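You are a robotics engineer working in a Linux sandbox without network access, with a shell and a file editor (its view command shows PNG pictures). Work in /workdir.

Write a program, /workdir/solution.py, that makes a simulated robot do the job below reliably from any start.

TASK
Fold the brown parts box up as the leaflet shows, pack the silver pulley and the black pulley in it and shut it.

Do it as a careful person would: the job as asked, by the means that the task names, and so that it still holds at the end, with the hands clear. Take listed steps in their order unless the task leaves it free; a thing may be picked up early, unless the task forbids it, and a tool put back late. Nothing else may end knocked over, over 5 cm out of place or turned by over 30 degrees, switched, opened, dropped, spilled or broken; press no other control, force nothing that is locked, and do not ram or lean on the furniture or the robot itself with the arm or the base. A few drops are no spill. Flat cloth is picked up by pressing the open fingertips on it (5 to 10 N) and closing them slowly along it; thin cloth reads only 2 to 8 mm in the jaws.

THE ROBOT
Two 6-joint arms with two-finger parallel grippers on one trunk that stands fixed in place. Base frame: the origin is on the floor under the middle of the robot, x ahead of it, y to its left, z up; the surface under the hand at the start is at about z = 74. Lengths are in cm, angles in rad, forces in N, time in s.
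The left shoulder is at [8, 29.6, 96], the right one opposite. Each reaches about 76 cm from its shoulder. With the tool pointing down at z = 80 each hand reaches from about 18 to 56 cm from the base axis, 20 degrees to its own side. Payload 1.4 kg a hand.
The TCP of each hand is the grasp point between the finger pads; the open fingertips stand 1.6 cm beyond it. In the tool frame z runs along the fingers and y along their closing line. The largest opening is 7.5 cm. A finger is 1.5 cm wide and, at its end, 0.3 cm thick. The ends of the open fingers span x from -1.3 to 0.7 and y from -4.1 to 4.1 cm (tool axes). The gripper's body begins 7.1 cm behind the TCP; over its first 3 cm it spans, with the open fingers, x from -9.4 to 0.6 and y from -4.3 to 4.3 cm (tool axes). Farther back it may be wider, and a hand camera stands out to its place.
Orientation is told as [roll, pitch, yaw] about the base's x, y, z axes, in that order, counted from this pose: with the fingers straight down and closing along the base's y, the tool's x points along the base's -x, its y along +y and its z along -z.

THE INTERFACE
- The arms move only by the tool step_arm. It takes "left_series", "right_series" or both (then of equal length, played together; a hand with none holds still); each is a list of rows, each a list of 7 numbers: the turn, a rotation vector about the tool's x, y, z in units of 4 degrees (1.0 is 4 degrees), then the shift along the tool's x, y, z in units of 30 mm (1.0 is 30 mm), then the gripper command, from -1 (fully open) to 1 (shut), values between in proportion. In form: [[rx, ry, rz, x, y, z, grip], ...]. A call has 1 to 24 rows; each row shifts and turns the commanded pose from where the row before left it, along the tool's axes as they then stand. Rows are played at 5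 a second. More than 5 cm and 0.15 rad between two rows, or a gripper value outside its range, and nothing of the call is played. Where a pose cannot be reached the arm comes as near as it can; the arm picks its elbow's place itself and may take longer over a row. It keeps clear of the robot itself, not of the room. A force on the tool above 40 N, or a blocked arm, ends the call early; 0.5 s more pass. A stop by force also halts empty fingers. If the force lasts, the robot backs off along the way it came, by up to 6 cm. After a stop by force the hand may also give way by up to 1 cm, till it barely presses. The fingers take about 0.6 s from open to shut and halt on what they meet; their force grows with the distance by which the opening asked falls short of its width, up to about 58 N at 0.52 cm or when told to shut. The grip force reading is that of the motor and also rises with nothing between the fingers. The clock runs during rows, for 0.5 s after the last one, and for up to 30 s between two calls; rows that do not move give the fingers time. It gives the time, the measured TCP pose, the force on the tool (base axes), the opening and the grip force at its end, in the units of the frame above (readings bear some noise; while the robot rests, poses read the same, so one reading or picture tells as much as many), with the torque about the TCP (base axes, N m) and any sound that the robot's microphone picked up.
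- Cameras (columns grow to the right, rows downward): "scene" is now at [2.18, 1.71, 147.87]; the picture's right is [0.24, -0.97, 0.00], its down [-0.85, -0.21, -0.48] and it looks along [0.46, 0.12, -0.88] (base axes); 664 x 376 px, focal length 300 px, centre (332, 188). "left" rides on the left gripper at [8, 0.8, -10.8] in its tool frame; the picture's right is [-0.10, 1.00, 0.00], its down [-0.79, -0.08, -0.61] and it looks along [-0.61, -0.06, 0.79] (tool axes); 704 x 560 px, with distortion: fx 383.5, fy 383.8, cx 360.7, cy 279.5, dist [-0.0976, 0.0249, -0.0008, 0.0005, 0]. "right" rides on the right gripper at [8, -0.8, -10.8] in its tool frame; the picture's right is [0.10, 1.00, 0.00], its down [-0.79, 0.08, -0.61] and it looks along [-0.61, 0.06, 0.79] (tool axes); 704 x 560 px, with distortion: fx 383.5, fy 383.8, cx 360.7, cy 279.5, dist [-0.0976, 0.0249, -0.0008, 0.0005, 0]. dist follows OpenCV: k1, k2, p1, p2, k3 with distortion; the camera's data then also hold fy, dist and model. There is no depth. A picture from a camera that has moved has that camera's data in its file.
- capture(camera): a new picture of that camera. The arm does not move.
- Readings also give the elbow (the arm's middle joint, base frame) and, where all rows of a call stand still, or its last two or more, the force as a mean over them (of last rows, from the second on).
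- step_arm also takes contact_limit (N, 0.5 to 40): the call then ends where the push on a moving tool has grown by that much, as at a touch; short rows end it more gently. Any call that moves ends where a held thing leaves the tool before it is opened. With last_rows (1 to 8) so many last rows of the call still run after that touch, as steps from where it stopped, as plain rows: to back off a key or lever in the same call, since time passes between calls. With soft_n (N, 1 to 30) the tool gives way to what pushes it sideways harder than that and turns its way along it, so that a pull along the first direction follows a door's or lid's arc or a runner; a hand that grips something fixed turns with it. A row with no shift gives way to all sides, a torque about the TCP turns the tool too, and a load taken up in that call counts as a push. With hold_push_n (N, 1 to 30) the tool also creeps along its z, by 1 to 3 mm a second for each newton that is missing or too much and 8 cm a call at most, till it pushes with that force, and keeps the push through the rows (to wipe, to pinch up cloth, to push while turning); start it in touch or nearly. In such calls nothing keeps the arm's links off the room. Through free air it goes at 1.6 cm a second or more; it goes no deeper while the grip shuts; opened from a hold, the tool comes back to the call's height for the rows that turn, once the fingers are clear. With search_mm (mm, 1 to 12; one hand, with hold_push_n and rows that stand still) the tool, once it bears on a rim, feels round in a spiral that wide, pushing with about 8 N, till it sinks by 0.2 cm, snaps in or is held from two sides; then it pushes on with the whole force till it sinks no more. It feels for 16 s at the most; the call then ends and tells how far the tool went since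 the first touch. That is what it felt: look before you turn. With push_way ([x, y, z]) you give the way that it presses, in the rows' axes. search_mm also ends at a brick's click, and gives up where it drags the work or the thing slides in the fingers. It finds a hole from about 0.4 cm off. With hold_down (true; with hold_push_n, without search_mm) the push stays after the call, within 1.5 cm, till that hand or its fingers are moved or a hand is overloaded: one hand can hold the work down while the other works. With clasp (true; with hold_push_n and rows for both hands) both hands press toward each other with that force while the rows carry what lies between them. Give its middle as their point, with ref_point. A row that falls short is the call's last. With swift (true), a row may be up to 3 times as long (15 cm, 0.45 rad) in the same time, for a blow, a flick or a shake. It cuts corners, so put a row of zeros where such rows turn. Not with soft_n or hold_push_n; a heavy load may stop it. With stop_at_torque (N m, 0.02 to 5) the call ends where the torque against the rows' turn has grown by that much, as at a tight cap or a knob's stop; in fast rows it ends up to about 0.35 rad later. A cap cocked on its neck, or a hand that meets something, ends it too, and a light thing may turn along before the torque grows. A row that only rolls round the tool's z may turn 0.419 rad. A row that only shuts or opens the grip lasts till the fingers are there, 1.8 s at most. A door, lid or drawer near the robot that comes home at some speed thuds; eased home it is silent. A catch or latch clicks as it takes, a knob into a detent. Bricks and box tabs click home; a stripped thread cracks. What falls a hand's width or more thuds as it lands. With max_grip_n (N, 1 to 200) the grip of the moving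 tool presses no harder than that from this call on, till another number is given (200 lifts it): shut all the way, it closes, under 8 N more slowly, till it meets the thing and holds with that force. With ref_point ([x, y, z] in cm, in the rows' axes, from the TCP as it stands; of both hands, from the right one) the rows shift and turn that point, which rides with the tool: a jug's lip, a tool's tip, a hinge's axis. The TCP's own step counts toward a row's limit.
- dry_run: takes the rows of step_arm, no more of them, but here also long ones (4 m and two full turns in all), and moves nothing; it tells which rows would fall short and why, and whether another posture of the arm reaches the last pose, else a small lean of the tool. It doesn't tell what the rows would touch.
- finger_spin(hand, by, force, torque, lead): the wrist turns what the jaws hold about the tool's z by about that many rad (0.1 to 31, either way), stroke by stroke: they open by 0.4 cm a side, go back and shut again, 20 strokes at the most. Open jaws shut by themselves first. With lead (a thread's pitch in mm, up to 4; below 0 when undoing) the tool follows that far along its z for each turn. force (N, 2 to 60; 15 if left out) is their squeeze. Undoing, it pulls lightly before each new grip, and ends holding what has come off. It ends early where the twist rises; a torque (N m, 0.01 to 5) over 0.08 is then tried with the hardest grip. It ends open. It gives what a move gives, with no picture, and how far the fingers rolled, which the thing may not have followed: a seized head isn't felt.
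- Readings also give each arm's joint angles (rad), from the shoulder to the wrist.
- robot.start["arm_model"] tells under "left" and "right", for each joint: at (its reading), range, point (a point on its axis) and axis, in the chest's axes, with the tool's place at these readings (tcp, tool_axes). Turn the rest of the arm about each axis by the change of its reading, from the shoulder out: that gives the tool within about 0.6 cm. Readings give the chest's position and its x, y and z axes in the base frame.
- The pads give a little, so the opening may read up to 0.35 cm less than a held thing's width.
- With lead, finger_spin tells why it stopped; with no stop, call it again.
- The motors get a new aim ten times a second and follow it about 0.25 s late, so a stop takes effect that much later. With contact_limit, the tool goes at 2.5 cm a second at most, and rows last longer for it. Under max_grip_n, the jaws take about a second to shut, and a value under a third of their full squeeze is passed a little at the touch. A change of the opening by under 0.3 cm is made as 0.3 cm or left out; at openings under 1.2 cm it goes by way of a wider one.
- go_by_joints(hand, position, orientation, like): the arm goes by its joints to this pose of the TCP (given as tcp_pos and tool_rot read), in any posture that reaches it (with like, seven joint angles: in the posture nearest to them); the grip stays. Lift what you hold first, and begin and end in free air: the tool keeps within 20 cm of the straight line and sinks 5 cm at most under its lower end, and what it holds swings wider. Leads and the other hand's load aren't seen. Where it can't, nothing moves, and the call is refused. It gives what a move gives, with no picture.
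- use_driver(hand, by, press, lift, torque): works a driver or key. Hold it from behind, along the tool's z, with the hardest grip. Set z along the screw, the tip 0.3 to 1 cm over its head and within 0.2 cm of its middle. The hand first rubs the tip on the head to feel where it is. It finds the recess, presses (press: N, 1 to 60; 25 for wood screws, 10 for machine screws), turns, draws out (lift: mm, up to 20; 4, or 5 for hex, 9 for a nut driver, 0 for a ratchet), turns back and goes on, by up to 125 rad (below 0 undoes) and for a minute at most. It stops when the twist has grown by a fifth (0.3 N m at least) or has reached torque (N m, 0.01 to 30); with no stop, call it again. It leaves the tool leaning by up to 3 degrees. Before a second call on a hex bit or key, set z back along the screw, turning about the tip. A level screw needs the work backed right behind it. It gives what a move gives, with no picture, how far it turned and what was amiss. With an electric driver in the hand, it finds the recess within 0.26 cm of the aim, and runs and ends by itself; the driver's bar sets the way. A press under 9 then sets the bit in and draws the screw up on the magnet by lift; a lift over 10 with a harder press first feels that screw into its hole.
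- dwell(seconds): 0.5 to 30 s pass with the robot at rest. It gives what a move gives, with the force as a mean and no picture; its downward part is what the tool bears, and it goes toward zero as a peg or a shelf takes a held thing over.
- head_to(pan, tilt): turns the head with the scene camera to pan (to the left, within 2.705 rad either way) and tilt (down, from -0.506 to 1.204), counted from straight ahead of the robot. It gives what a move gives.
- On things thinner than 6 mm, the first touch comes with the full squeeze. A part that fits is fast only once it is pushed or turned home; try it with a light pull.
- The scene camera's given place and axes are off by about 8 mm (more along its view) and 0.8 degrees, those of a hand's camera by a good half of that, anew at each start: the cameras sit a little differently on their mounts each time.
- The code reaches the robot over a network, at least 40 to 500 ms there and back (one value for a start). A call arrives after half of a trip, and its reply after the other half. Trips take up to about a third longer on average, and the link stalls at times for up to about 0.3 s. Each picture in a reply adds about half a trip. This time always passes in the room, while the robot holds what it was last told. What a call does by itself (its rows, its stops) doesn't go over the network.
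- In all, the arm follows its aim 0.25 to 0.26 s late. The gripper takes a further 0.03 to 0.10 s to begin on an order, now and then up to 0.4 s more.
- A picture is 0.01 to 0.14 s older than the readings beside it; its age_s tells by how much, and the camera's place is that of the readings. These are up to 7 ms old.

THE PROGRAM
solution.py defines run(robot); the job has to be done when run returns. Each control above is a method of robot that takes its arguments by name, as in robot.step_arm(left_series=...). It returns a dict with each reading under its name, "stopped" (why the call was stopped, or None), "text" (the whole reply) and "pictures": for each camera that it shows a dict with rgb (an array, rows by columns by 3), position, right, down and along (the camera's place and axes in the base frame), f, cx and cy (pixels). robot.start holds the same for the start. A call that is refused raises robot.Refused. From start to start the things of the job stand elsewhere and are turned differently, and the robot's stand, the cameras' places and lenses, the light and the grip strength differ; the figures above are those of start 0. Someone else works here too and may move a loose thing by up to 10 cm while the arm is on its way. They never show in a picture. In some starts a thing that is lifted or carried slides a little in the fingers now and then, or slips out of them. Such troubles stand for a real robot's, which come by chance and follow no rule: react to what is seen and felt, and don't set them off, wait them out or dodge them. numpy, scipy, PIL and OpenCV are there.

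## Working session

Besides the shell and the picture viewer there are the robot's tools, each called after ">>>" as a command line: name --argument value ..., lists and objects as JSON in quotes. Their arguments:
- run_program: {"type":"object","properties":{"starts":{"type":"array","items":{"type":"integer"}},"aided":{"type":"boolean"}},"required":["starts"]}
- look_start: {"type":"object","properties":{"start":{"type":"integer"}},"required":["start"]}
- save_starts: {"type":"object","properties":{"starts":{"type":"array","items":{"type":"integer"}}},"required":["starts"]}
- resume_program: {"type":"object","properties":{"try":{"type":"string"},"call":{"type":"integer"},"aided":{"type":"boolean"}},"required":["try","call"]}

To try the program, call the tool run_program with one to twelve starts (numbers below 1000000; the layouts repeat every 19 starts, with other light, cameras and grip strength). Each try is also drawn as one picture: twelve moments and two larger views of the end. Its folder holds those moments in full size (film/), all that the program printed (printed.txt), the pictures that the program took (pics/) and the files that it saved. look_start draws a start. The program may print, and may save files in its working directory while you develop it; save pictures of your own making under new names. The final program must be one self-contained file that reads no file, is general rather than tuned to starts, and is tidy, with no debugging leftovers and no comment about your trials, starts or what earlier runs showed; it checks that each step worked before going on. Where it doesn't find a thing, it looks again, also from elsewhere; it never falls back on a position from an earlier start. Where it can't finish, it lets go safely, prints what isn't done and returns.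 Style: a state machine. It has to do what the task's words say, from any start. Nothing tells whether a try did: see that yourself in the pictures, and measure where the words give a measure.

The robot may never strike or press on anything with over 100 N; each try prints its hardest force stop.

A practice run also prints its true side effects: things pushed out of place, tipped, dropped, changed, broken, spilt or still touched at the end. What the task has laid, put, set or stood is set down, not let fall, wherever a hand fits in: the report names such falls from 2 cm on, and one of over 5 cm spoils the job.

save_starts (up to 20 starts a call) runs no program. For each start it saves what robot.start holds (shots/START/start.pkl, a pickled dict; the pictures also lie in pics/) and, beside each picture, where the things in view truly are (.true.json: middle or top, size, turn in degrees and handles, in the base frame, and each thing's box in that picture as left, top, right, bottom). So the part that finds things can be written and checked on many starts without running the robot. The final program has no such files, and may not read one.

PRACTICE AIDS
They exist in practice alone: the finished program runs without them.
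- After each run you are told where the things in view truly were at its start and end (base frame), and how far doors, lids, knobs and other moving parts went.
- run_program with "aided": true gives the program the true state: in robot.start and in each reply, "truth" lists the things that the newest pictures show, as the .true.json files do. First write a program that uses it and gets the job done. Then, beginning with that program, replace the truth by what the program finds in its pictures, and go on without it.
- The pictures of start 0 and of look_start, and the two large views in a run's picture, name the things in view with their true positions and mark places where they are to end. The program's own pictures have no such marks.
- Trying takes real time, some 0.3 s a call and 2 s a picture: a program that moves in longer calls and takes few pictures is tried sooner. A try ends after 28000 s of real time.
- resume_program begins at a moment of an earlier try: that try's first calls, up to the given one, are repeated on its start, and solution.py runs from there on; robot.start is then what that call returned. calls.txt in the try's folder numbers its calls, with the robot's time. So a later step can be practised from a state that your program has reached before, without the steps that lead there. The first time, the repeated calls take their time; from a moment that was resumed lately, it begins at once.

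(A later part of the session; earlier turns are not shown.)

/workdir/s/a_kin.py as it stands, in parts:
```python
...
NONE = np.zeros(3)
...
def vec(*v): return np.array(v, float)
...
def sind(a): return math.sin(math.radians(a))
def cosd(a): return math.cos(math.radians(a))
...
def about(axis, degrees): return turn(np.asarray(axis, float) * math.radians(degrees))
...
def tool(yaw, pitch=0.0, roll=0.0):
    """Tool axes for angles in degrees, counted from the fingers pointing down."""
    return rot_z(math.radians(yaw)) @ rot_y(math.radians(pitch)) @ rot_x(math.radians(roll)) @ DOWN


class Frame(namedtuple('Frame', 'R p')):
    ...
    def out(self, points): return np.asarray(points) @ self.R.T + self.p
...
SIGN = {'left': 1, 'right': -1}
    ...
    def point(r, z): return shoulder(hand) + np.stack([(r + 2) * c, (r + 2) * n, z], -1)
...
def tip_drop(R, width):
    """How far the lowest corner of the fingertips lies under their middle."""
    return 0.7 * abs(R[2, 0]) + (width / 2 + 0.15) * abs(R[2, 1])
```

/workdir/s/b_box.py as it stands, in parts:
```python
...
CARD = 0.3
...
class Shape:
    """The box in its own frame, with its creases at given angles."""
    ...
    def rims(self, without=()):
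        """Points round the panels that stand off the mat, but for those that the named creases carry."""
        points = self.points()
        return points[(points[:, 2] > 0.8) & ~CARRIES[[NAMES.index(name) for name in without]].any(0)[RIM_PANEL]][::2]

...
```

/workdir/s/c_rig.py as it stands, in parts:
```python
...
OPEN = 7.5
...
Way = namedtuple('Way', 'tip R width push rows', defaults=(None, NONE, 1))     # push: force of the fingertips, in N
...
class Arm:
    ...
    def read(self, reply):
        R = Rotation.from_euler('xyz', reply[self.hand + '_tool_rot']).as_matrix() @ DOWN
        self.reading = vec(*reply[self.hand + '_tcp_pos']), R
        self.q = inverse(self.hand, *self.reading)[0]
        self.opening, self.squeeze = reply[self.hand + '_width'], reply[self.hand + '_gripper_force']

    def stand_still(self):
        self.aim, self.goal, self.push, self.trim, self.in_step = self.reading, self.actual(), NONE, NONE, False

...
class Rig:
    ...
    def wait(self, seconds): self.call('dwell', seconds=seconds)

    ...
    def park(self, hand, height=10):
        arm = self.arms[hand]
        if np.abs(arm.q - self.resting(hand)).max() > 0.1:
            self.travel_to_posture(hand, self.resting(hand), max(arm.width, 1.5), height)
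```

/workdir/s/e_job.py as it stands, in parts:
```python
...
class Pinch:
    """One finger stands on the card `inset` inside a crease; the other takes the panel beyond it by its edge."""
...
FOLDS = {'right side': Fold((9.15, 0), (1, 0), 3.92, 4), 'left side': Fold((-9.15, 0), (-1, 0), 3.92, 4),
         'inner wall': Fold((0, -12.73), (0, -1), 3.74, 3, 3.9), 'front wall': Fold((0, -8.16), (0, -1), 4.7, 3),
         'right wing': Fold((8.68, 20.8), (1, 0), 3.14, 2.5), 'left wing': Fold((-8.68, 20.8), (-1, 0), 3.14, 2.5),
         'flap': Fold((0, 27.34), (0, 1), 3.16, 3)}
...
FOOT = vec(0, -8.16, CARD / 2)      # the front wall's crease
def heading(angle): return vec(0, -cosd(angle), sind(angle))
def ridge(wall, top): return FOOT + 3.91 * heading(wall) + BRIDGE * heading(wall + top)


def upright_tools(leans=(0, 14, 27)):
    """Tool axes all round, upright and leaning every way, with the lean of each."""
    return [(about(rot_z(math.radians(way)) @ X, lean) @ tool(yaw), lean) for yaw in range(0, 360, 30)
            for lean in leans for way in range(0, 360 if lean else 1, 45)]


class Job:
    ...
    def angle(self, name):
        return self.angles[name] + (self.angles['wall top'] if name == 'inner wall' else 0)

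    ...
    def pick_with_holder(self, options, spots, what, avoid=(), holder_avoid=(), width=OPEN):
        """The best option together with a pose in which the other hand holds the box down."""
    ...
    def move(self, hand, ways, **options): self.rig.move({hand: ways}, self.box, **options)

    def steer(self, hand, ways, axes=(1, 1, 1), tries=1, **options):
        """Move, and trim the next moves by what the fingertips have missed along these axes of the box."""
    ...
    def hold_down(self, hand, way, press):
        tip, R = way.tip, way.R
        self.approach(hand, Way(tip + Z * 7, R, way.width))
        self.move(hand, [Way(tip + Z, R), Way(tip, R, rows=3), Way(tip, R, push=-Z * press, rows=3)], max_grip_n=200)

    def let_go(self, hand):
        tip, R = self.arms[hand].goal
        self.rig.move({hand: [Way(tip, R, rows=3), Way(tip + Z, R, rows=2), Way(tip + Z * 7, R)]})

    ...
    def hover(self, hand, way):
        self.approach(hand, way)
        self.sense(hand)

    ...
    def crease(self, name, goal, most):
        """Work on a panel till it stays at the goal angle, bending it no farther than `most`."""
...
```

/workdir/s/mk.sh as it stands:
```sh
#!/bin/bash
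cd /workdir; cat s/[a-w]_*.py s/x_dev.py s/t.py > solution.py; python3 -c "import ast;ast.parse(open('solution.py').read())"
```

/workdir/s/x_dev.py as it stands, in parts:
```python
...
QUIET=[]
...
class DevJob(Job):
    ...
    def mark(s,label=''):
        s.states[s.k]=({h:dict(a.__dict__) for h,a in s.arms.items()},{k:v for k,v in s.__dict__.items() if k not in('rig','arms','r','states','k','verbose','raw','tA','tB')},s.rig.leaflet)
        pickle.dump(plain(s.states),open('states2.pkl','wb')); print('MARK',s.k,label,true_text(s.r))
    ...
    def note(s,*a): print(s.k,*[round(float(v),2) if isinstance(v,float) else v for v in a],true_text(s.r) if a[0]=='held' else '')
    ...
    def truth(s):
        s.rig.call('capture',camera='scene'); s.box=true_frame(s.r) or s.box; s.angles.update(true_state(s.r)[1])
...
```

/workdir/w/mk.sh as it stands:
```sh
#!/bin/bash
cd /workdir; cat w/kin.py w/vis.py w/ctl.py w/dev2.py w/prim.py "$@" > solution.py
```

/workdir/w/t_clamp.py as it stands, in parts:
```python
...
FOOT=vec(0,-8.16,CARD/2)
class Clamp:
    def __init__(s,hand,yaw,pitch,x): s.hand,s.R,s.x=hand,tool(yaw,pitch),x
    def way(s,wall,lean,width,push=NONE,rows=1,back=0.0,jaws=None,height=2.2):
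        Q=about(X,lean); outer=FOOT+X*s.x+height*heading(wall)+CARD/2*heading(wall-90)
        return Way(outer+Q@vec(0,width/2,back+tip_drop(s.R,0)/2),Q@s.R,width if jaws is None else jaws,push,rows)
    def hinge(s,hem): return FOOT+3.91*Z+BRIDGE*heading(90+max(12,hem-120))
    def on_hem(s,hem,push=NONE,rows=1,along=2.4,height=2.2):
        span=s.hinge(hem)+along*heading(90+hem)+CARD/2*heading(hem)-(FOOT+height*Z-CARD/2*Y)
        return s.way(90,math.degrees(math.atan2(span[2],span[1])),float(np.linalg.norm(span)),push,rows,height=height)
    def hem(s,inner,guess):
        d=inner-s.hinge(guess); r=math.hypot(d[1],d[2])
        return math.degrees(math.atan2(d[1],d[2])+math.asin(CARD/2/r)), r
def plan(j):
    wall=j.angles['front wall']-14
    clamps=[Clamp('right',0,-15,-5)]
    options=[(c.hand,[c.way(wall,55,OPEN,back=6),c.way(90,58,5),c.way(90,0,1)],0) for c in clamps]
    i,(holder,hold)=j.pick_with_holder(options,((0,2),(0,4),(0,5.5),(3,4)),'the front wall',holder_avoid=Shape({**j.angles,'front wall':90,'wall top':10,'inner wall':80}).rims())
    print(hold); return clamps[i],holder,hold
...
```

```bash
cd /workdir; cat > s/t.py <<'EOF'
def run(robot):
    j=DevJob(robot,'080',225); QUIET[:]='FL','LBE','RBE','LS','RS','LFE','RFE'
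    self=j; name='inner wall'; press=33
    pinch=Pinch(FOLDS[name],'left',1.5,0,0); arm=j.arms['left']
    pinch=min([Pinch(FOLDS[name],'left',a,f,0) for a in(1.5,-1.5) for f in (0,1)],key=lambda p:abs(p.point[0]+1.5)+np.abs(j.box.R@p.R-arm.goal[1]).sum())
    hand, pinch.inset = pinch.hand, 2.2
    span = pinch.inset + CARD / 2; dip = -20 / span; wide=arm.width
    def way(roll,span,f,rows): 
        w=pinch.way(roll, span, press, rows, jaws=0); return w._replace(push=w.push+Y*f)
    self.move(hand, [pinch.way(-17 / w, w, press / 2, 2) for w in np.linspace(wide - 0.5, span, 6)] + [pinch.way(dip, span, press, 3)]); self.verbose = True
    self.move(hand, [way(dip,span,0,1),way(dip,span,7,4)], max_grip_n=23)
    for roll in (-4, 0, 4, 8, 12, 16, 20, 24, 28, 32):
        span = arm.opening
        self.move(hand, [way(roll,span,7,2)]*2)
    self.rig.wait(15)
    self.note('held', name, self.arms[hand].opening)
    self.mark('rolled')
    self.move(hand, [pinch.way(r, span, press * r / 40, 2, jaws=0) for r in (25, 20, 15)])
    self.move(hand, [pinch.way(15, span, 5, 3, jaws=2.5)], max_grip_n=200)
    self.move(hand, [Way(vec(pinch.point[0], -11.2, z), about(pinch.axis, 12) @ pinch.R, w, rows=3) for z, w in ((1, 4), (2, 6), (8, 6))])
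    self.verbose = False
    j.truth(); j.mark('top')
EOF
sh s/mk.sh
```

```text
(no output)
```

>>> resume_program --try "080_start6" --call 225 --aided true

```text
start 6: the program ran to its end; ended at 646 s after 17 calls; force stops 0; side effects: none; picture: runs/081_start6/film.png
truly, at the start (base frame, cm): brown parts box middle [34.8, 3.3, 74.1], turned -19.0 degrees; silver pulley middle [51.8, -10.0, 75.3], turned 134.0 degrees; brown parts box inside top [34.9, 3.5, 74.3], turned -19.0 degrees; black pulley middle [29.3, -18.9, 75.3], turned 109.0 degrees; brown parts box left back ear middle [27.6, 16.4, 74.1], turned to 0.0 degrees (shut 90.0, open 0.0); brown parts box back wall middle [38.1, 12.9, 74.1], turned to -0.0 degrees (shut 90.0, open 0.0); brown parts box left side middle [24.3, 6.9, 74.1], turned to 0.0 degrees (shut 90.0, open 0.0); brown parts box left lid wing middle [31.7, 25.5, 74.1], turned to 0.0 degrees (shut 90.0, open 0.0); brown parts box lid middle [41.2, 22.0, 74.1], turned to 0.0 degrees (shut 90.0, open 0.0); brown parts box inner wall middle [30.1, -10.5, 74.1], turned to 0.0 degrees (shut 90.0, open 0.0); brown parts box right back ear middle [48.6, 9.3, 74.1], turned to 0.0 degrees (shut 90.0, open 0.0); brown parts box left front ear middle [21.0, -2.8, 74.1], turned to 0.0 degrees (shut 90.0, open 0.0); brown parts box wall top middle [30.8, -8.4, 74.1], turned to 0.0 degrees (shut 90.0, open 0.0); brown parts box front wall middle [31.6, -6.3, 74.1], turned to -0.0 degrees (shut 90.0, open 0.0); brown parts box right side middle [45.3, -0.3, 74.1], turned to 0.0 degrees (shut 90.0, open 0.0); brown parts box right lid wing middle [50.9, 19.0, 74.1], turned to 0.0 degrees (shut 90.0, open 0.0)
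truly, at the end (base frame, cm): brown parts box middle [40.4, 10.8, 74.2], turned -5.0 degrees; silver pulley middle [51.8, -10.0, 75.3], turned 134.0 degrees; brown parts box inside top [40.4, 11.0, 74.3], turned -5.0 degrees; black pulley middle [29.3, -18.9, 75.3], turned 109.0 degrees; brown parts box inner wall middle [39.2, -1.9, 76.5], turned to 47.3 degrees (shut 90.0, open 0.0); brown parts box wall top middle [39.3, -1.5, 74.4], turned to 38.1 degrees (shut 90.0, open 0.0); brown parts box front wall middle [39.5, 0.7, 74.2], turned to -0.0 degrees (shut 90.0, open 0.0); brown parts box left front ear middle [32.3, 3.2, 76.6], turned to 77.3 degrees (shut 90.0, open 0.0); brown parts box right front ear middle [46.9, 1.8, 76.6], turned to 75.7 degrees (shut 90.0, open 0.0); brown parts box left side middle [30.8, 11.7, 76.1], turned to 75.3 degrees (shut 90.0, open 0.0); brown parts box right side middle [50.0, 10.0, 76.1], turned to 76.0 degrees (shut 90.0, open 0.0); brown parts box left back ear middle [33.6, 19.7, 76.6], turned to 80.6 degrees (shut 90.0, open 0.0); brown parts box right back ear middle [48.5, 18.2, 76.6], turned to 83.6 degrees (shut 90.0, open 0.0); brown parts box back wall middle [41.3, 20.9, 74.1], turned to 0.0 degrees (shut 90.0, open 0.0); brown parts box lid middle [42.2, 30.5, 74.1], turned to -0.0 degrees (shut 90.0, open 0.0); brown parts box left lid wing middle [32.1, 31.6, 74.2], turned to 0.0 degrees (shut 90.0, open 0.0)
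truly, parts that move: brown parts box left back ear turns from 90 (shut) to 0 (open) degrees: 0 at the start, 0 to 80.7 on the way, 80.6 at the end; brown parts box back wall turns from 90 (shut) to 0 (open) degrees: -0 at the start, -0 to -0 on the way, 0 at the end; brown parts box left side turns from 90 (shut) to 0 (open) degrees: 0 at the start, 0 to 75.3 on the way, 75.3 at the end; brown parts box left lid wing turns from 90 (shut) to 0 (open) degrees: 0 at the start, 0 to 0 on the way, 0 at the end; brown parts box lid turns from 90 (shut) to 0 (open) degrees: 0 at the start, 0 to 0 on the way, -0 at the end; brown parts box inner wall turns from 90 (shut) to 0 (open) degrees: 0 at the start, 0 to 75.4 on the way, 47.3 at the end; brown parts box right back ear turns from 90 (shut) to 0 (open) degrees: 0 at the start, 0 to 83.7 on the way, 83.6 at the end; brown parts box left front ear turns from 90 (shut) to 0 (open) degrees: 0 at the start, 0 to 77.4 on the way, 77.3 at the end
  227 l to [ -1.5  -11.69   0.13] err [-0.18 -0.12 -0.69] [ 0.2  0.2 -0.5] w1.7 g20.6 WT=9 IW=75 B(39.9,8.7,74.2,-5.0,0)
  228 l to [ -1.5  -11.39   0.24] err [-0.25 -0.25 -0.87] [ 1.6 -1.2 -0.4] w1.7 g19.0 WT=17 IW=74 B(39.9,8.7,74.2,-5.0,0)
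  229 l to [ -1.5  -11.37   0.3 ] err [-0.2  -0.31 -0.66] [ 1.3 -0.9 -0.3] w1.6 g20.7 WT=27 IW=74 B(39.9,8.7,74.2,-5.0,0)
  230 l to [ -1.5  -11.35   0.36] err [-0.26 -0.26 -0.6 ] [ 1.  -0.7 -0.2] w1.6 g21.7 WT=38 IW=72 B(39.9,8.7,74.2,-5.0,0)
  231 l to [ -1.5  -11.3    0.41] err [-0.27 -0.51 -0.6 ] [ 0.4 -0.4 -0.4] w0.6 g17.4 WT=42 IW=62 B(40.0,9.1,74.2,-4.0,0)
  232 l to [ -1.5  -10.82   0.36] err [-0.23 -0.98 -0.48] [-0.2 -0.4 -0.3] w0.6 g22.1 WT=46 IW=63 B(40.0,9.1,74.2,-5.0,0)
  233 l to [ -1.5  -10.8    0.38] err [-0.14 -0.93 -0.38] [-0.3 -0.6 -0.2] w0.6 g20.4 WT=50 IW=64 B(40.0,9.2,74.2,-5.0,0)
  234 l to [ -1.5  -10.79   0.39] err [-0.15 -0.8  -0.36] [-0.  -0.6 -0.3] w0.5 g20.0 WT=54 IW=64 B(40.1,9.4,74.2,-5.0,0)
  235 l to [ -1.5  -10.77   0.41] err [-0.16 -0.83 -0.36] [-0.1 -0.6 -0.2] w0.5 g18.5 WT=58 IW=63 B(40.1,9.4,74.2,-5.0,0)
  236 l to [ -1.5  -10.75   0.42] err [-0.17 -0.57 -0.36] [ 0.3 -0.5 -0.4] w0.5 g22.8 WT=62 IW=63 B(40.2,9.7,74.2,-5.0,0)
  237 l to [ -1.5  -10.74   0.43] err [-0.14 -0.51 -0.33] [ 0.5 -0.5 -0.4] w0.5 g22.1 WT=67 IW=62 B(40.2,9.7,74.2,-5.0,0)
238 held inner wall 0.48 WT=67 IW=62 B(40.2,9.7,74.2,-5.0,0)
MARK 238 rolled WT=67 IW=62 B(40.2,9.7,74.2,-5.0,0)
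  239 l to [ -1.5  -10.77   0.36] err [-0.06 -0.64 -0.16] [-1.1 -0.6 -0.4] w0.4 g20.1 WT=54 IW=58 B(40.2,9.8,74.2,-5.0,0)
  240 l to [ -1.5  -10.77   0.36] err [ 0.07 -0.94  0.17] [-1.8 -0.2 -0.5] w2.5 g0.0 WT=38 IW=47 B(40.3,10.3,74.2,-5.0,0)
  241 l to [ -1.5 -11.2   8. ] err [-0.27  0.13 -0.68] [ 0.1  0.6 -0.2] w6.0 g0.0 WT=38 IW=47 B(40.4,10.8,74.2,-5.0,0)
MARK 242 top WT=38 IW=47 B(40.4,10.8,74.2,-5.0,0)
```

```bash
cd /workdir; cat > s/t.py <<'EOF'
def run(robot):
    j=DevJob(robot,'080',244); QUIET[:]='FL','LBE','RBE'; j.verbose=True
    j.truth()
    j.crease('front wall',50,90)
EOF
sh s/mk.sh
```

```text
(no output)
```

>>> resume_program --try "080_start6" --call 244 --aided true

```text
start 6: the program ran to its end; ended at 754 s after 42 calls; force stops 0; side effects: none; picture: runs/082_start6/film.png
truly, at the start (base frame, cm): brown parts box middle [34.8, 3.3, 74.1], turned -19.0 degrees; silver pulley middle [51.8, -10.0, 75.3], turned 134.0 degrees; brown parts box inside top [34.9, 3.5, 74.3], turned -19.0 degrees; black pulley middle [29.3, -18.9, 75.3], turned 109.0 degrees; brown parts box left back ear middle [27.6, 16.4, 74.1], turned to 0.0 degrees (shut 90.0, open 0.0); brown parts box back wall middle [38.1, 12.9, 74.1], turned to -0.0 degrees (shut 90.0, open 0.0); brown parts box left side middle [24.3, 6.9, 74.1], turned to 0.0 degrees (shut 90.0, open 0.0); brown parts box left lid wing middle [31.7, 25.5, 74.1], turned to 0.0 degrees (shut 90.0, open 0.0); brown parts box lid middle [41.2, 22.0, 74.1], turned to 0.0 degrees (shut 90.0, open 0.0); brown parts box inner wall middle [30.1, -10.5, 74.1], turned to 0.0 degrees (shut 90.0, open 0.0); brown parts box right back ear middle [48.6, 9.3, 74.1], turned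 to 0.0 degrees (shut 90.0, open 0.0); brown parts box left front ear middle [21.0, -2.8, 74.1], turned to 0.0 degrees (shut 90.0, open 0.0); brown parts box wall top middle [30.8, -8.4, 74.1], turned to 0.0 degrees (shut 90.0, open 0.0); brown parts box front wall middle [31.6, -6.3, 74.1], turned to -0.0 degrees (shut 90.0, open 0.0); brown parts box right side middle [45.3, -0.3, 74.1], turned to 0.0 degrees (shut 90.0, open 0.0); brown parts box right lid wing middle [50.9, 19.0, 74.1], turned to 0.0 degrees (shut 90.0, open 0.0)
truly, at the end (base frame, cm): brown parts box middle [40.2, 10.1, 74.2], turned -4.0 degrees; silver pulley middle [51.8, -10.0, 75.3], turned 134.0 degrees; brown parts box inside top [40.2, 10.3, 74.3], turned -4.0 degrees; black pulley middle [29.3, -18.9, 75.3], turned 109.0 degrees; brown parts box inner wall middle [39.5, 0.9, 79.3], turned to 39.4 degrees (shut 90.0, open 0.0); brown parts box wall top middle [39.4, -0.4, 77.5], turned to 43.2 degrees (shut 90.0, open 0.0); brown parts box front wall middle [39.5, 0.8, 75.7], turned to 51.1 degrees (shut 90.0, open 0.0); brown parts box right side middle [49.9, 9.4, 76.0], turned to 72.9 degrees (shut 90.0, open 0.0); brown parts box left side middle [30.6, 10.9, 76.1], turned to 75.7 degrees (shut 90.0, open 0.0); brown parts box right back ear middle [48.4, 17.6, 76.6], turned to 83.4 degrees (shut 90.0, open 0.0); brown parts box left back ear middle [33.4, 18.9, 76.6], turned to 80.5 degrees (shut 90.0, open 0.0); brown parts box back wall middle [41.0, 20.2, 74.2], turned to 0.0 degrees (shut 90.0, open 0.0); brown parts box lid middle [41.7, 29.8, 74.2], turned to -0.0 degrees (shut 90.0, open 0.0); leaflet middle [71.7, 10.3, 87.3], turned -97.0 degrees; brown parts box right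 lid wing middle [51.9, 29.3, 74.2], turned to 0.0 degrees (shut 90.0, open 0.0); brown parts box left lid wing middle [31.6, 30.8, 74.2], turned to 0.0 degrees (shut 90.0, open 0.0)
truly, parts that move: brown parts box left back ear turns from 90 (shut) to 0 (open) degrees: 0 at the start, 0 to 80.6 on the way, 80.5 at the end; brown parts box back wall turns from 90 (shut) to 0 (open) degrees: -0 at the start, -0.1 to -0 on the way, 0 at the end; brown parts box left side turns from 90 (shut) to 0 (open) degrees: 0 at the start, 0 to 75.7 on the way, 75.7 at the end; brown parts box left lid wing turns from 90 (shut) to 0 (open) degrees: 0 at the start, 0 to 0 on the way, 0 at the end; brown parts box lid turns from 90 (shut) to 0 (open) degrees: 0 at the start, 0 to 0 on the way, -0 at the end; brown parts box inner wall turns from 90 (shut) to 0 (open) degrees: 0 at the start, 0 to 75.3 on the way, 39.4 at the end; brown parts box right back ear turns from 90 (shut) to 0 (open) degrees: 0 at the start, 0 to 83.7 on the way, 83.4 at the end; brown parts box left front ear turns from 90 (shut) to 0 (open) degrees: 0 at the start, 0 to 106.3 on the way, 77.7 at the end
ront wall LS=75 RS=74 LFE=86 RFE=89 FW=65 IW=40 B(40.1,9.8,74.1,-5.0,0)
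  264 l to [ 1.5  -9.15  7.3 ] err [-0.31 -0.01 -0.57] [-0.   0.5 -0. ] w6.4 g0.1 LS=75 RS=74 LFE=78 RFE=76 FW=36 IW=40 B(40.1,9.8,74.2,-5.0,0)
  see 266 left [ 0.27  0.1  -0.08] 443/0.30 414/0.43 FW=38
MARK 266 front wall LS=75 RS=74 LFE=78 RFE=76 FW=36 WT=51 IW=40 B(40.1,9.8,74.2,-5.0,0)
266 pinch front wall left [ 1.5  -8.16  0.3 ] 0.0 
  267 l to [ 1.5  -8.7   7.17] err [-0.   -0.12  0.09] [-0.5 -0.4  0. ] w6.7 g0.3 LS=75 RS=74 LFE=78 RFE=76 FW=36 WT=51 IW=40 B(40.1,9.8,74.2,-5.0,0)
  see 269 left [0.2  0.09 0.  ] 447/0.30 444/0.41 BAD LFE 74 true 78
  270 l to [ 1.5  -8.7   0.48] err [-0.18  0.38 -0.63] [ 3.7 -1.6 -0.2] w6.6 g0.0 LS=75 RS=74 LFE=78 RFE=76 FW=36 WT=51 IW=40 B(40.1,9.8,74.1,-5.0,0)
  271 l to [ 1.5  -8.4   0.46] err [-0.18  0.36 -0.63] [ 3.5 -1.3 -0.5] w6.0 g0.1 LS=75 RS=74 LFE=78 RFE=76 FW=36 WT=51 IW=40 B(40.1,9.8,74.1,-5.0,0)
  272 l to [ 1.5  -7.74  1.34] err [-0.03  0.48 -0.3 ] [ 3.2 -0.4  0.2] w3.9 g0.1 LS=75 RS=73 LFE=93 RFE=99 FW=84 WT=42 IW=40 B(40.2,10.1,74.1,-4.0,0)
273 held front wall LS=75 RS=73 LFE=93 RFE=99 FW=84 WT=42 IW=40 B(40.2,10.1,74.1,-4.0,0)
  274 l to [ 1.5  -9.24  7.3 ] err [-0.19  0.11 -0.59] [0.  0.4 0.1] w6.3 g0.1 LS=75 RS=73 LFE=78 RFE=76 FW=48 WT=44 IW=40 B(40.2,10.1,74.2,-4.0,0)
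  see 276 left [0.21 0.08 0.05] 292/0.39 326/0.48 FW=48 BAD LFE 74 true 78
MARK 276 front wall LS=75 RS=73 FW=48 WT=44 IW=40 B(40.2,10.1,74.2,-4.0,0)
276 pinch front wall left [ 1.5  -8.16  0.3 ] 0.0 
  277 l to [ 1.5  -8.47  7.18] err [ 0.04 -0.23  0.09] [-0.4 -0.4 -0.1] w6.3 g0.1 LS=75 RS=73 FW=48 WT=44 IW=40 B(40.2,10.1,74.2,-4.0,0)
  see 279 left [0.36 0.25 0.04] 338/0.42 342/0.49
  280 l to [ 1.5  -8.47  0.46] err [-0.17  0.05 -0.56] [ 2.7 -1.3 -0.2] w6.3 g0.0 LS=75 RS=73 RFE=76 FW=48 WT=44 IW=40 B(40.2,10.1,74.1,-4.0,0)
  281 l to [ 1.5  -8.14  0.45] err [-0.23  0.07 -0.59] [ 3.3 -1.3 -0.4] w5.5 g0.0 LS=75 RS=73 RFE=76 FW=48 WT=44 IW=40 B(40.2,10.1,74.1,-4.0,0)
  282 l to [ 1.5  -7.76  1.02] err [-0.2   0.53 -0.46] [ 3.4 -0.5 -0.2] w3.7 g0.0 LS=76 RS=73 RFE=104 FW=88 WT=40 IW=39 B(40.2,10.1,74.1,-4.0,0)
283 held front wall LS=76 RS=73 RFE=104 FW=88 WT=40 IW=39 B(40.2,10.1,74.1,-4.0,0)
  284 l to [ 1.5  -9.16  7.3 ] err [-0.34 -0.02 -0.52] [-0.2  0.5 -0.1] w6.3 g0.0 LS=76 RS=73 RFE=76 FW=51 WT=43 IW=39 B(40.2,10.1,74.2,-4.0,0)
  see 286 left [0.16 0.13 0.07] 287/0.42 343/0.48 FW=50
MARK 286 front wall LS=76 RS=73 FW=51 WT=43 IW=39 B(40.2,10.1,74.2,-4.0,0)
```

```bash
cd /workdir; head -24 runs/082_start6/printed.txt | cut -c1-200 | sed 's/LS=.. RS=.. //; s/LFE=.. RFE=.. //'
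```

```text
245 pinch front wall left [ 1.5  -8.16  0.3 ] 0.0 
  246 l to [  1.5  -10.35   7.18] err [-0.08  0.16  0.08] [-0.4 -0.1 -0.2] w6.0 g0.0 LFE=78 WT=45 IW=47 B(40.1,9.7,74.2,-5.0,0)
  see 248 left [0.17 0.04 0.09] 408/0.20 436/0.45
  249 l to [  1.5  -10.24   0.11] err [-0.1   0.03 -0.23] [-0.2  0.1  0. ] w6.0 g0.1 WT=45 IW=47 B(40.1,9.7,74.2,-5.0,0)
  250 l to [  1.5  -10.05   0.13] err [-0.28 -0.01 -0.68] [ 0.1 -0.1  0. ] w5.7 g0.0 WT=45 IW=47 B(40.1,9.6,74.2,-5.0,0)
  251 l to [  1.5  -10.05   0.13] err [-0.22 -0.   -0.68] [ 1.  -0.9 -0.5] w3.9 g21.0 WT=83 IW=47 B(40.1,9.4,74.2,-5.0,0)
  252 l to [ 1.5  -8.91  1.33] err [-0.07 -0.87 -0.43] [ 2.  -1.1 -0.2] w3.7 g22.4 LFE=106 RFE=106 FW=33 WT=86 IW=43 B(40.1,9.4,74.1,-5.0,0)
253 held front wall 3.72 LFE=106 RFE=106 FW=33 WT=88 IW=41 B(40.1,9.4,74.1,-5.0,0)
  254 l to [  1.5  -10.41   7.3 ] err [-0.29  0.05 -0.69] [-0.2  0.8  0.1] w6.3 g0.2 FW=14 WT=51 IW=41 B(40.1,9.7,74.2,-5.0,0)
  see 256 left [ 0.28  0.12 -0.08] 395/0.30 328/0.45 FW=7 BAD FW 7 true 14
MARK 256 front wall FW=14 IW=41 B(40.1,9.7,74.2,-5.0,0)
256 pinch front wall left [ 1.5  -8.16  0.3 ] 0.0 
  257 l to [ 1.5  -9.36  7.15] err [-0.01 -0.23  0.07] [-0.7 -0.3  0.1] w7.5 g0.0 FW=14 IW=41 B(40.1,9.7,74.2,-5.0,0)
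  see 259 left [ 0.36  0.19 -0.2 ] 302/0.31 327/0.37
  260 l to [ 1.5  -9.11  0.37] err [-0.27  0.04 -0.39] [ 2.5 -1.1 -0.1] w7.5 g0.1 FW=14 IW=41 B(40.1,9.8,74.1,-5.0,0)
  261 l to [ 1.5  -8.81  0.36] err [-0.29  0.07 -0.4 ] [ 2.9 -1.3 -0.1] w6.8 g0.1 FW=14 IW=41 B(40.1,9.7,74.1,-5.0,0)
  262 l to [ 1.5  -7.96  1.93] err [-0.21  0.03 -0.05] [2.  0.1 0. ] w5.1 g0.0 FW=65 IW=40 B(40.1,9.8,74.1,-5.0,0)
263 held front wall FW=65 IW=40 B(40.1,9.8,74.1,-5.0,0)
  264 l to [ 1.5  -9.15  7.3 ] err [-0.31 -0.01 -0.57] [-0.   0.5 -0. ] w6.4 g0.1 FW=36 IW=40 B(40.1,9.8,74.2,-5.0,0)
  see 266 left [ 0.27  0.1  -0.08] 443/0.30 414/0.43 FW=38
MARK 266 front wall FW=36 WT=51 IW=40 B(40.1,9.8,74.2,-5.0,0)
266 pinch front wall left [ 1.5  -8.16  0.3 ] 0.0 
  267 l to [ 1.5  -8.7   7.17] err [-0.   -0.12  0.09] [-0.5 -0.4  0. ] w6.7 g0.3 FW=36 WT=51 IW=40 B(40.1,9.8,74.2,-5.0,0)
  see 269 left [0.2  0.09 0.  ] 447/0.30 444/0.41 BAD LFE 74 true 78
```

```bash
cd /workdir; python3 - <<'EOF'
s=open('s/e_job.py').read()
s=s.replace('''def upright_tools(''','''class Clamp:
    """One finger behind the front wall, the other over the hem that it carries."""
    HEIGHT = 2.0

    def __init__(self, hand, yaw, pitch, x): self.hand, self.R, self.x = hand, tool(yaw, pitch), x

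    def way(self, wall, lean, width, push=NONE, rows=1, back=0.0, jaws=None):
        Q, outer = about(X, lean), FOOT + X * self.x + self.HEIGHT * heading(wall) + CARD / 2 * heading(wall - 90)
        return Way(outer + Q @ vec(0, width / 2, back + tip_drop(self.R, 0) / 2), Q @ self.R, width if jaws is None else jaws, push, rows)

    def on_hem(self, hem, push=NONE, rows=1):
        """The front wall upright, and the hem bent by that angle."""
        span = ridge(90, hem / 2) + 2.2 * heading(90 + hem) + CARD / 2 * heading(hem) - (FOOT + self.HEIGHT * Z - CARD / 2 * Y)
        return self.way(90, math.degrees(math.atan2(span[2], span[1])), float(np.linalg.norm(span)), push, rows)


def upright_tools(''')
s+='''
    def lock(self):
        """Stand the front wall up, roll the hem down over the ears and squeeze its tabs into the slots."""
        wall, hem = self.angles['front wall'], self.angle('inner wall')
        clamps = [Clamp(hand, yaw, pitch, x) for hand in SIGN for yaw in (0, 180) for pitch in (-15, 0, 12) for x in (-4, -2, 0, 2, 4)]
        options = [(c.hand, [c.way(wall - 12, 55, OPEN, back=6), c.way(90, 55, 5), c.way(90, 0, 1), c.way(90, 0, 1, back=-3)],
                    0.1 * abs(c.R[2, 0]) + 0.01 * abs(c.x)) for c in clamps]
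        shut = Shape({**self.angles, 'front wall': 90})
        i, (holder, hold) = self.pick_with_holder(options, ((0, 4), (0, 5.5), (0, 7)), 'the front wall', holder_avoid=shut.rims())
        clamp, hand = clamps[i], clamps[i].hand
        self.note('clamp', hand, clamp.x, clamp.R[:, 0], hold.tip, hold.R[:, 0], hold.R[:, 2])
        self.rig.park(hand)
        self.hold_down(holder, hold, 20)
        self.hover(hand, clamp.way(wall - 12, 55, OPEN, back=6))
        self.mark('lock hover'); self.verbose = True
        self.move(hand, [clamp.way(wall - 12, 55, OPEN, rows=6)]
                  + [clamp.way(a, 55, OPEN, heading(a + 90) * 6 * (a - wall) / (90 - wall)) for a in np.linspace(wall, 90, 10)], max_grip_n=200)
        self.move(hand, [clamp.on_hem(hem - 8, Y * 6, 8)])
        self.mark('upright')
        for stage in np.array_split(np.linspace(hem, 172, 18), 6):
            self.move(hand, [clamp.on_hem(a, Y * 4 - Z * 6) for a in stage], max_grip_n=20)
        self.move(hand, [clamp.way(90, 0, 1, Y * 2 - Z * 6, 5, jaws=0)])
        self.move(hand, [clamp.way(90, 0, 1, Y * 1 - Z * 12, 5, jaws=0)])
        self.mark('squeezed')
        self.move(hand, [clamp.way(90, 0, 1, NONE, 3, jaws=0), clamp.way(90, 0, 3, NONE, 4)], max_grip_n=200)
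        self.move(hand, [clamp.way(90, 0, 4, back=7)])
        self.verbose = False
        self.let_go(holder)
'''
open('s/e_job.py','w').write(s)
EOF
cat > s/t.py <<'EOF'
def run(robot):
    j=DevJob(robot,'082',266); QUIET[:]='FL','LBE','RBE'
    j.truth()
    j.lock(); j.truth(); j.mark('end')
EOF
sh s/mk.sh
```

```text
(no output)
```

>>> resume_program --try "082_start6" --call 266 --aided true

```text
start 6: the program ran to its end; ended at 741 s after 20 calls; force stops 0; side effects: none; picture: runs/083_start6/film.png
truly, at the start (base frame, cm): brown parts box middle [34.8, 3.3, 74.1], turned -19.0 degrees; silver pulley middle [51.8, -10.0, 75.3], turned 134.0 degrees; brown parts box inside top [34.9, 3.5, 74.3], turned -19.0 degrees; black pulley middle [29.3, -18.9, 75.3], turned 109.0 degrees; brown parts box left back ear middle [27.6, 16.4, 74.1], turned to 0.0 degrees (shut 90.0, open 0.0); brown parts box back wall middle [38.1, 12.9, 74.1], turned to -0.0 degrees (shut 90.0, open 0.0); brown parts box left side middle [24.3, 6.9, 74.1], turned to 0.0 degrees (shut 90.0, open 0.0); brown parts box left lid wing middle [31.7, 25.5, 74.1], turned to 0.0 degrees (shut 90.0, open 0.0); brown parts box lid middle [41.2, 22.0, 74.1], turned to 0.0 degrees (shut 90.0, open 0.0); brown parts box inner wall middle [30.1, -10.5, 74.1], turned to 0.0 degrees (shut 90.0, open 0.0); brown parts box right back ear middle [48.6, 9.3, 74.1], turned to 0.0 degrees (shut 90.0, open 0.0); brown parts box left front ear middle [21.0, -2.8, 74.1], turned to 0.0 degrees (shut 90.0, open 0.0); brown parts box wall top middle [30.8, -8.4, 74.1], turned to 0.0 degrees (shut 90.0, open 0.0); brown parts box front wall middle [31.6, -6.3, 74.1], turned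 to -0.0 degrees (shut 90.0, open 0.0); brown parts box right side middle [45.3, -0.3, 74.1], turned to 0.0 degrees (shut 90.0, open 0.0); brown parts box right lid wing middle [50.9, 19.0, 74.1], turned to 0.0 degrees (shut 90.0, open 0.0)
truly, at the end (base frame, cm): brown parts box middle [40.2, 9.9, 74.2], turned -4.0 degrees; silver pulley middle [51.8, -10.0, 75.3], turned 134.0 degrees; brown parts box inside top [40.2, 10.1, 74.3], turned -4.0 degrees; black pulley middle [29.3, -18.9, 75.3], turned 109.0 degrees; brown parts box inner wall middle [39.4, 0.0, 79.2], turned to 57.2 degrees (shut 90.0, open 0.0); brown parts box wall top middle [39.4, -1.0, 77.3], turned to 20.8 degrees (shut 90.0, open 0.0); brown parts box front wall middle [39.5, 0.4, 75.6], turned to 46.9 degrees (shut 90.0, open 0.0); brown parts box back wall middle [40.9, 20.0, 74.2], turned to 0.0 degrees (shut 90.0, open 0.0); brown parts box left back ear middle [33.5, 18.6, 76.4], turned to 80.5 degrees (shut 90.0, open 0.0); brown parts box right back ear middle [48.2, 17.4, 76.6], turned to 83.5 degrees (shut 90.0, open 0.0); brown parts box left front ear middle [32.5, 2.2, 76.4], turned to 78.6 degrees (shut 90.0, open 0.0); brown parts box right front ear middle [46.8, 1.2, 76.6], turned to 80.1 degrees (shut 90.0, open 0.0); brown parts box left side middle [30.7, 10.6, 76.1], turned to 81.3 degrees (shut 90.0, open 0.0); brown parts box right side middle [49.8, 9.2, 76.1], turned to 76.1 degrees (shut 90.0, open 0.0); brown parts box lid middle [41.6, 29.6, 74.2], turned to -0.0 degrees (shut 90.0, open 0.0); brown parts box left lid wing middle [31.5, 30.6, 74.2], turned to 0.0 degrees (shut 90.0, open 0.0)
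truly, parts that move: brown parts box left back ear turns from 90 (shut) to 0 (open) degrees: 0 at the start, 0 to 80.6 on the way, 80.5 at the end; brown parts box back wall turns from 90 (shut) to 0 (open) degrees: -0 at the start, -0.1 to 0.2 on the way, 0 at the end; brown parts box left side turns from 90 (shut) to 0 (open) degrees: 0 at the start, 0 to 90.4 on the way, 81.3 at the end; brown parts box left lid wing turns from 90 (shut) to 0 (open) degrees: 0 at the start, 0 to 0 on the way, 0 at the end; brown parts box lid turns from 90 (shut) to 0 (open) degrees: 0 at the start, 0 to 0 on the way, -0 at the end; brown parts box inner wall turns from 90 (shut) to 0 (open) degrees: 0 at the start, 0 to 105.5 on the way, 57.2 at the end; brown parts box right back ear turns from 90 (shut) to 0 (open) degrees: 0 at the start, 0 to 83.5 on the way, 83.5 at the end; brown parts box left front ear turns from 90 (shut) to 0 (open) degrees: 0 at the start, 0 to 134.1 on the way, 78.6 at the end
267 pair the front wall 0.27 0.3 0.27 
267 clamp right 0 [-1.  0.  0.] [0.   5.5  0.63] [-0.44  0.76 -0.47] [ 0.23 -0.41 -0.88] 
MARK 272 lock hover LS=75 RS=74 LFE=78 FW=36 WT=51 IW=40 B(40.1,9.8,74.1,-5.0,0)
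  273 r to [ 0.   -6.16  5.22] err [-0.16 -0.5  -1.01] [-1.9 -0.  -1. ] w7.5 g0.2 LS=75 RS=74 LFE=78 FW=51 WT=51 IW=40 B(40.1,9.8,74.1,-5.0,0)
  274 r to [-0.   -6.94  3.58] err [-0.12 -0.42 -0.95] [-1.6 -0.3 -0.2] w4.2 g19.1 LS=75 RS=73 LFE=78 FW=49 WT=43 IW=64 B(40.2,9.9,74.2,-4.0,0)
MARK 274 upright LS=75 RS=73 LFE=78 FW=49 WT=43 IW=64 B(40.2,9.9,74.2,-4.0,0)
  275 r to [-0.   -6.89  3.2 ] err [-0.11 -0.34 -1.03] [-1.2 -0.5 -0.2] w4.1 g16.1 LS=75 RS=73 LFE=81 FW=55 WT=42 IW=65 B(40.2,9.9,74.1,-4.0,0)
  276 r to [ 0.   -6.92  2.9 ] err [-0.09 -0.14 -0.91] [-0.4 -0.7 -0.1] w4.0 g16.3 LS=75 RS=74 LFE=89 FW=60 WT=40 IW=67 B(40.2,9.9,74.1,-4.0,0)
  277 r to [-0.   -7.03  2.62] err [-0.06  0.16 -0.85] [ 0.5 -0.3  0. ] w4.0 g15.8 LS=76 RS=75 LFE=98 FW=67 WT=39 IW=67 B(40.2,9.9,74.1,-4.0,0)
  278 r to [ 0.   -7.2   2.37] err [ 0.02  0.55 -0.82] [ 1.2 -0.1  0.1] w4.0 g17.3 LS=78 RS=78 LFE=110 FW=75 WT=38 IW=68 B(40.2,9.9,74.1,-4.0,0)
  279 r to [ 0.   -7.42  2.18] err [ 0.07  1.01 -0.84] [ 2.4 -0.6  0. ] w4.0 g16.0 LS=84 RS=84 LFE=122 FW=83 WT=38 IW=68 B(40.2,9.9,74.1,-4.0,0)
  280 r to [ 0.   -7.68  2.05] err [ 0.17  1.37 -0.96] [ 3.1 -0.3  0. ] w4.0 g17.1 LS=90 RS=92 LFE=134 FW=90 WT=35 IW=71 B(40.2,9.9,74.1,-4.0,0)
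  281 r to [ 0.   -7.81  2.15] err [ 0.23  0.96 -0.9 ] [ 1.3 -1.  -0.2] w3.9 g16.4 LS=82 RS=84 LFE=88 FW=81 WT=35 IW=73 B(40.2,9.9,74.1,-4.0,0)
  282 r to [ 0.   -7.81  2.15] err [ 0.31  0.76 -1.09] [ 1.  -1.  -0.3] w3.9 g15.8 LS=82 RS=84 LFE=88 FW=80 WT=35 IW=74 B(40.2,9.9,74.1,-4.0,0)
MARK 282 squeezed LS=82 RS=84 LFE=88 FW=80 WT=35 IW=74 B(40.2,9.9,74.1,-4.0,0)
  283 r to [-0.   -6.81  2.15] err [ 0.08 -0.09 -0.81] [-0.  -0.6 -0.1] w3.5 g35.5 LS=82 RS=85 LFE=88 FW=84 IW=106 B(40.2,9.9,74.2,-4.0,0)
  284 r to [ 0.   -6.31  9.15] err [ 0.08 -0.18 -0.51] [-0.5 -0.5  0.1] w4.0 g0.1 LS=81 RS=76 LFE=79 FW=47 WT=21 IW=57 B(40.2,9.9,74.1,-4.0,0)
MARK 286 end LS=81 RS=76 LFE=79 FW=47 WT=21 IW=57 B(40.2,9.9,74.2,-4.0,0)
```

```bash
cd /workdir; python3 - <<'EOF'
s=open('s/e_job.py').read()
s=s.replace("HEIGHT = 2.0","HEIGHT = 2.7").replace("ridge(90, hem / 2) + 2.2 * heading(90 + hem)","ridge(90, hem / 2) + 1.8 * heading(90 + hem)")
a=s.index("        self.move(hand, [clamp.way(wall - 12, 55, OPEN, rows=6)]")
b=s.index("        self.mark('upright')")
s=s[:a]+'''        self.steer(hand, [clamp.way(wall - 12, 55, OPEN, rows=6)], max_grip_n=200)
        for stage in np.array_split(np.linspace(wall, 90, 12), 4):
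            self.steer(hand, [clamp.way(a, 55, OPEN, heading(a + 90) * min(5, (a - wall) / 5)) for a in stage])
        self.steer(hand, [clamp.on_hem(hem - 25, Y * 5, 8)])
'''+s[b:]
s=s.replace("self.move(hand, [clamp.on_hem(a, Y * 4 - Z * 6) for a in stage], max_grip_n=20)","self.steer(hand, [clamp.on_hem(a, Y * 5 - Z * min(6, (a - hem) / 6)) for a in stage], max_grip_n=20)")
open('s/e_job.py','w').write(s)
EOF
sh s/mk.sh
```

```text
(no output)
```

>>> resume_program --try "082_start6" --call 266 --aided true

```text
start 6: the program ran to its end; ended at 743 s after 24 calls; force stops 0; side effects: none; picture: runs/084_start6/film.png
truly, at the start (base frame, cm): brown parts box middle [34.8, 3.3, 74.1], turned -19.0 degrees; silver pulley middle [51.8, -10.0, 75.3], turned 134.0 degrees; brown parts box inside top [34.9, 3.5, 74.3], turned -19.0 degrees; black pulley middle [29.3, -18.9, 75.3], turned 109.0 degrees; brown parts box left back ear middle [27.6, 16.4, 74.1], turned to 0.0 degrees (shut 90.0, open 0.0); brown parts box back wall middle [38.1, 12.9, 74.1], turned to -0.0 degrees (shut 90.0, open 0.0); brown parts box left side middle [24.3, 6.9, 74.1], turned to 0.0 degrees (shut 90.0, open 0.0); brown parts box left lid wing middle [31.7, 25.5, 74.1], turned to 0.0 degrees (shut 90.0, open 0.0); brown parts box lid middle [41.2, 22.0, 74.1], turned to 0.0 degrees (shut 90.0, open 0.0); brown parts box inner wall middle [30.1, -10.5, 74.1], turned to 0.0 degrees (shut 90.0, open 0.0); brown parts box right back ear middle [48.6, 9.3, 74.1], turned to 0.0 degrees (shut 90.0, open 0.0); brown parts box left front ear middle [21.0, -2.8, 74.1], turned to 0.0 degrees (shut 90.0, open 0.0); brown parts box wall top middle [30.8, -8.4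, 74.1], turned to 0.0 degrees (shut 90.0, open 0.0); brown parts box front wall middle [31.6, -6.3, 74.1], turned to -0.0 degrees (shut 90.0, open 0.0); brown parts box right side middle [45.3, -0.3, 74.1], turned to 0.0 degrees (shut 90.0, open 0.0); brown parts box right lid wing middle [50.9, 19.0, 74.1], turned to 0.0 degrees (shut 90.0, open 0.0)
truly, at the end (base frame, cm): brown parts box middle [40.3, 10.1, 74.2], turned -4.0 degrees; silver pulley middle [51.8, -10.0, 75.3], turned 134.0 degrees; brown parts box inside top [40.3, 10.3, 74.3], turned -4.0 degrees; black pulley middle [29.3, -18.9, 75.3], turned 109.0 degrees; brown parts box inner wall middle [39.7, 1.5, 78.8], turned to 47.6 degrees (shut 90.0, open 0.0); brown parts box wall top middle [39.6, -0.3, 77.7], turned to 51.0 degrees (shut 90.0, open 0.0); brown parts box front wall middle [39.7, 0.8, 75.7], turned to 54.1 degrees (shut 90.0, open 0.0); brown parts box back wall middle [40.9, 20.2, 74.2], turned to 0.1 degrees (shut 90.0, open 0.0); brown parts box left back ear middle [33.5, 18.7, 76.4], turned to 80.5 degrees (shut 90.0, open 0.0); brown parts box left front ear middle [32.7, 2.3, 76.4], turned to 80.7 degrees (shut 90.0, open 0.0); brown parts box right back ear middle [48.2, 17.7, 76.6], turned to 83.5 degrees (shut 90.0, open 0.0); brown parts box right front ear middle [47.0, 1.3, 76.6], turned to 77.3 degrees (shut 90.0, open 0.0); brown parts box left side middle [30.8, 10.7, 76.1], turned to 81.2 degrees (shut 90.0, open 0.0); brown parts box right side middle [49.9, 9.5, 76.1], turned to 76.1 degrees (shut 90.0, open 0.0); brown parts box lid middle [41.5, 29.8, 74.2], turned to -0.2 degrees (shut 90.0, open 0.0); brown parts box left lid wing middle [31.4, 30.7, 74.2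], turned to 0.0 degrees (shut 90.0, open 0.0)
truly, parts that move: brown parts box left back ear turns from 90 (shut) to 0 (open) degrees: 0 at the start, 0 to 80.5 on the way, 80.5 at the end; brown parts box back wall turns from 90 (shut) to 0 (open) degrees: -0 at the start, -0 to 0.2 on the way, 0.1 at the end; brown parts box left side turns from 90 (shut) to 0 (open) degrees: 0 at the start, 0 to 81.6 on the way, 81.2 at the end; brown parts box left lid wing turns from 90 (shut) to 0 (open) degrees: 0 at the start, 0 to 0 on the way, 0 at the end; brown parts box lid turns from 90 (shut) to 0 (open) degrees: 0 at the start, -0.2 to 0 on the way, -0.2 at the end; brown parts box inner wall turns from 90 (shut) to 0 (open) degrees: 0 at the start, 0 to 57.8 on the way, 47.6 at the end; brown parts box right back ear turns from 90 (shut) to 0 (open) degrees: 0 at the start, 0 to 83.5 on the way, 83.5 at the end; brown parts box left front ear turns from 90 (shut) to 0 (open) degrees: 0 at the start, 0 to 114.8 on the way, 80.7 at the end
B(40.1,9.8,74.1,-5.0,0)
  275 r to [ 0.   -7.46  5.5 ] err [-0.04  0.1   0.01] [0.4 0.1 0.3] w7.5 g0.5 LS=75 RS=73 LFE=78 RFE=78 FW=58 WT=51 IW=40 B(40.1,9.8,74.2,-5.0,0)
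  276 r to [-0.   -6.84  5.8 ] err [ 0.01 -0.19 -0.23] [-0.2  0.8 -0.2] w7.5 g0.1 LS=75 RS=73 LFE=81 RFE=80 FW=65 WT=51 IW=40 B(40.1,9.8,74.1,-5.0,0)
  277 r to [-0.   -6.16  5.92] err [ 0.03 -0.39 -0.23] [-0.8  0.9 -0.7] w7.5 g0.1 LS=75 RS=72 LFE=85 RFE=89 FW=75 WT=47 IW=40 B(40.1,9.8,74.1,-5.0,0)
  278 r to [-0.   -7.27  4.18] err [0.03 0.25 0.07] [-1.1 -0.1 -0.7] w3.4 g1.7 LS=76 RS=73 LFE=96 RFE=102 FW=88 WT=40 IW=40 B(40.2,9.9,74.1,-4.0,0)
MARK 278 upright LS=76 RS=73 LFE=96 RFE=102 FW=88 WT=40 IW=40 B(40.2,9.9,74.1,-4.0,0)
  279 r to [-0.   -7.08  3.59] err [0.11 0.43 0.53] [ 0.7 -0.4  0.1] w2.8 g0.5 LS=77 RS=75 LFE=102 RFE=109 FW=93 WT=38 IW=41 B(40.2,10.0,74.1,-4.0,0)
  280 r to [-0.   -7.11  3.33] err [0.13 0.51 0.67] [ 1.8 -0.4  0.2] w2.5 g1.4 LS=76 RS=76 LFE=113 RFE=112 FW=95 WT=37 IW=45 B(40.2,10.0,74.1,-4.0,0)
  281 r to [ 0.   -7.19  3.09] err [0.17 0.57 0.9 ] [ 3.4 -0.5  0.3] w2.2 g0.1 LS=77 RS=77 LFE=114 RFE=113 FW=95 WT=37 IW=48 B(40.2,10.0,74.1,-4.0,0)
  282 r to [-0.   -7.32  2.88] err [0.24 0.76 1.2 ] [ 5.  -0.9  0.1] w1.9 g0.1 LS=77 RS=78 LFE=114 RFE=113 FW=95 WT=38 IW=48 B(40.2,10.0,74.1,-4.0,0)
  283 r to [-0.   -7.5   2.72] err [0.35 1.2  1.48] [ 5.9 -1.1  0.1] w1.5 g0.1 LS=78 RS=78 LFE=114 RFE=114 FW=95 WT=40 IW=48 B(40.1,10.0,74.1,-4.0,0)
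   NOTE 284 the right forearm leant on something, up to 4 N
  284 r to [-0.   -7.71  2.6 ] err [2.67 4.95 3.3 ] [18.  -9.1  1.8] w1.1 g0.0 LS=80 RS=80 LFE=115 RFE=114 FW=94 WT=39 IW=54 B(40.2,10.0,74.1,-4.0,0)
   NOTE 285 the right forearm leant on something, up to 4 N
  285 r to [ 0.   -7.81  2.85] err [-0.01  1.16 -0.55] [ 3.9 -1.7 -0.4] w0.0 g44.5 LS=81 RS=81 LFE=115 RFE=114 FW=93 WT=42 IW=52 B(40.3,10.1,74.1,-4.0,0)
  286 r to [ 0.   -7.81  2.85] err [1.55 2.75 0.88] [ 8.3 -4.8 -0.5] w0.0 g44.1 LS=82 RS=82 LFE=115 RFE=114 FW=93 WT=42 IW=54 B(40.3,10.1,74.1,-4.0,0)
MARK 286 squeezed LS=82 RS=82 LFE=115 RFE=114 FW=93 WT=42 IW=54 B(40.3,10.1,74.1,-4.0,0)
  287 r to [ 0.   -6.81  2.85] err [1.3  1.62 1.64] [ 6.8 -4.  -0.7] w3.0 g0.1 LS=81 RS=81 LFE=85 RFE=85 FW=70 WT=51 IW=58 B(40.3,10.1,74.1,-4.0,0)
  288 r to [-0.   -6.31  9.85] err [-1.   -1.34 -1.45] [-0.1  0.7 -0.1] w4.0 g0.0 LS=81 RS=76 LFE=81 RFE=77 FW=54 WT=51 IW=48 B(40.3,10.1,74.1,-4.0,0)
MARK 290 end LS=81 RS=76 LFE=81 RFE=77 FW=54 WT=51 IW=48 B(40.3,10.1,74.2,-4.0,0)
```

```bash
cd /workdir; cat > s/t.py <<'EOF'
def press_side(self,name):
    fold=FOLDS[name]; out=vec(*fold.outward,0); now=self.angles[name]
    def way(R,y,a,push=NONE,rows=1,lift=0):
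        up,normal=out*cosd(a)+Z*sind(a),-out*sind(a)+Z*cosd(a)
        half=0.7*abs(out@R[:,0])+0.3*abs(out@R[:,1])
        return Way(vec(*fold.point,CARD/2)+Y*y+up*3.0-normal*CARD/2+out*half+Z*lift,R,0.0,push,rows)
    cand=[(hand,tool(yaw),y) for hand in SIGN for yaw in range(0,360,30) for y in (-4,0,4)]
    options=[(h,[way(R,y,now-25,lift=5),way(R,y,now-25),way(R,y,150),way(R,y,150,lift=-4)],0.01*abs(y)+0.1*max(0,out@R[:,0])) for h,R,y in cand]
    i,(holder,hold)=self.pick_with_holder(options,((0,4),(0,-4),(0,14),(0,-11)),name,holder_avoid=Shape(self.angles).rims())
    hand,R,y=cand[i]; self.note('press',hand,y,R[:,0],hold.tip,hold.R[:,0],hold.R[:,2])
    self.rig.park(hand); self.hold_down(holder,hold,20)
    self.hover(hand,way(R,y,now-25,lift=5)); self.verbose=True
    self.steer(hand,[way(R,y,now-25,rows=5)],max_grip_n=200)
    for stage in np.array_split(np.linspace(now,130,12),4):
        self.steer(hand,[way(R,y,a,(-out*sind(a)+Z*cosd(a))*4*(a-now)/(130-now)) for a in stage])
    for a,f in((135,8),(140,13),(145,18),(150,24),(155,30)):
        self.steer(hand,[way(R,y,a,-Z*f-out*min(f*0.3,6),4)],(1,1,0))
    self.rig.wait(15); self.note('held')
    self.move(hand,[way(R,y,145,-Z*4-out*3,5)]+[way(R,y,a) for a in np.linspace(135,60,8)]+[way(R,y,60,lift=6)])
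    self.verbose=False; self.let_go(holder)
def run(robot):
    j=DevJob(robot,'071',206); QUIET[:]='FL',
    for a in j.arms.values(): a.stand_still()
    j.truth()
    press_side(j,'right side'); j.truth(); j.mark('end')
EOF
sh s/mk.sh
```

```text
(no output)
```

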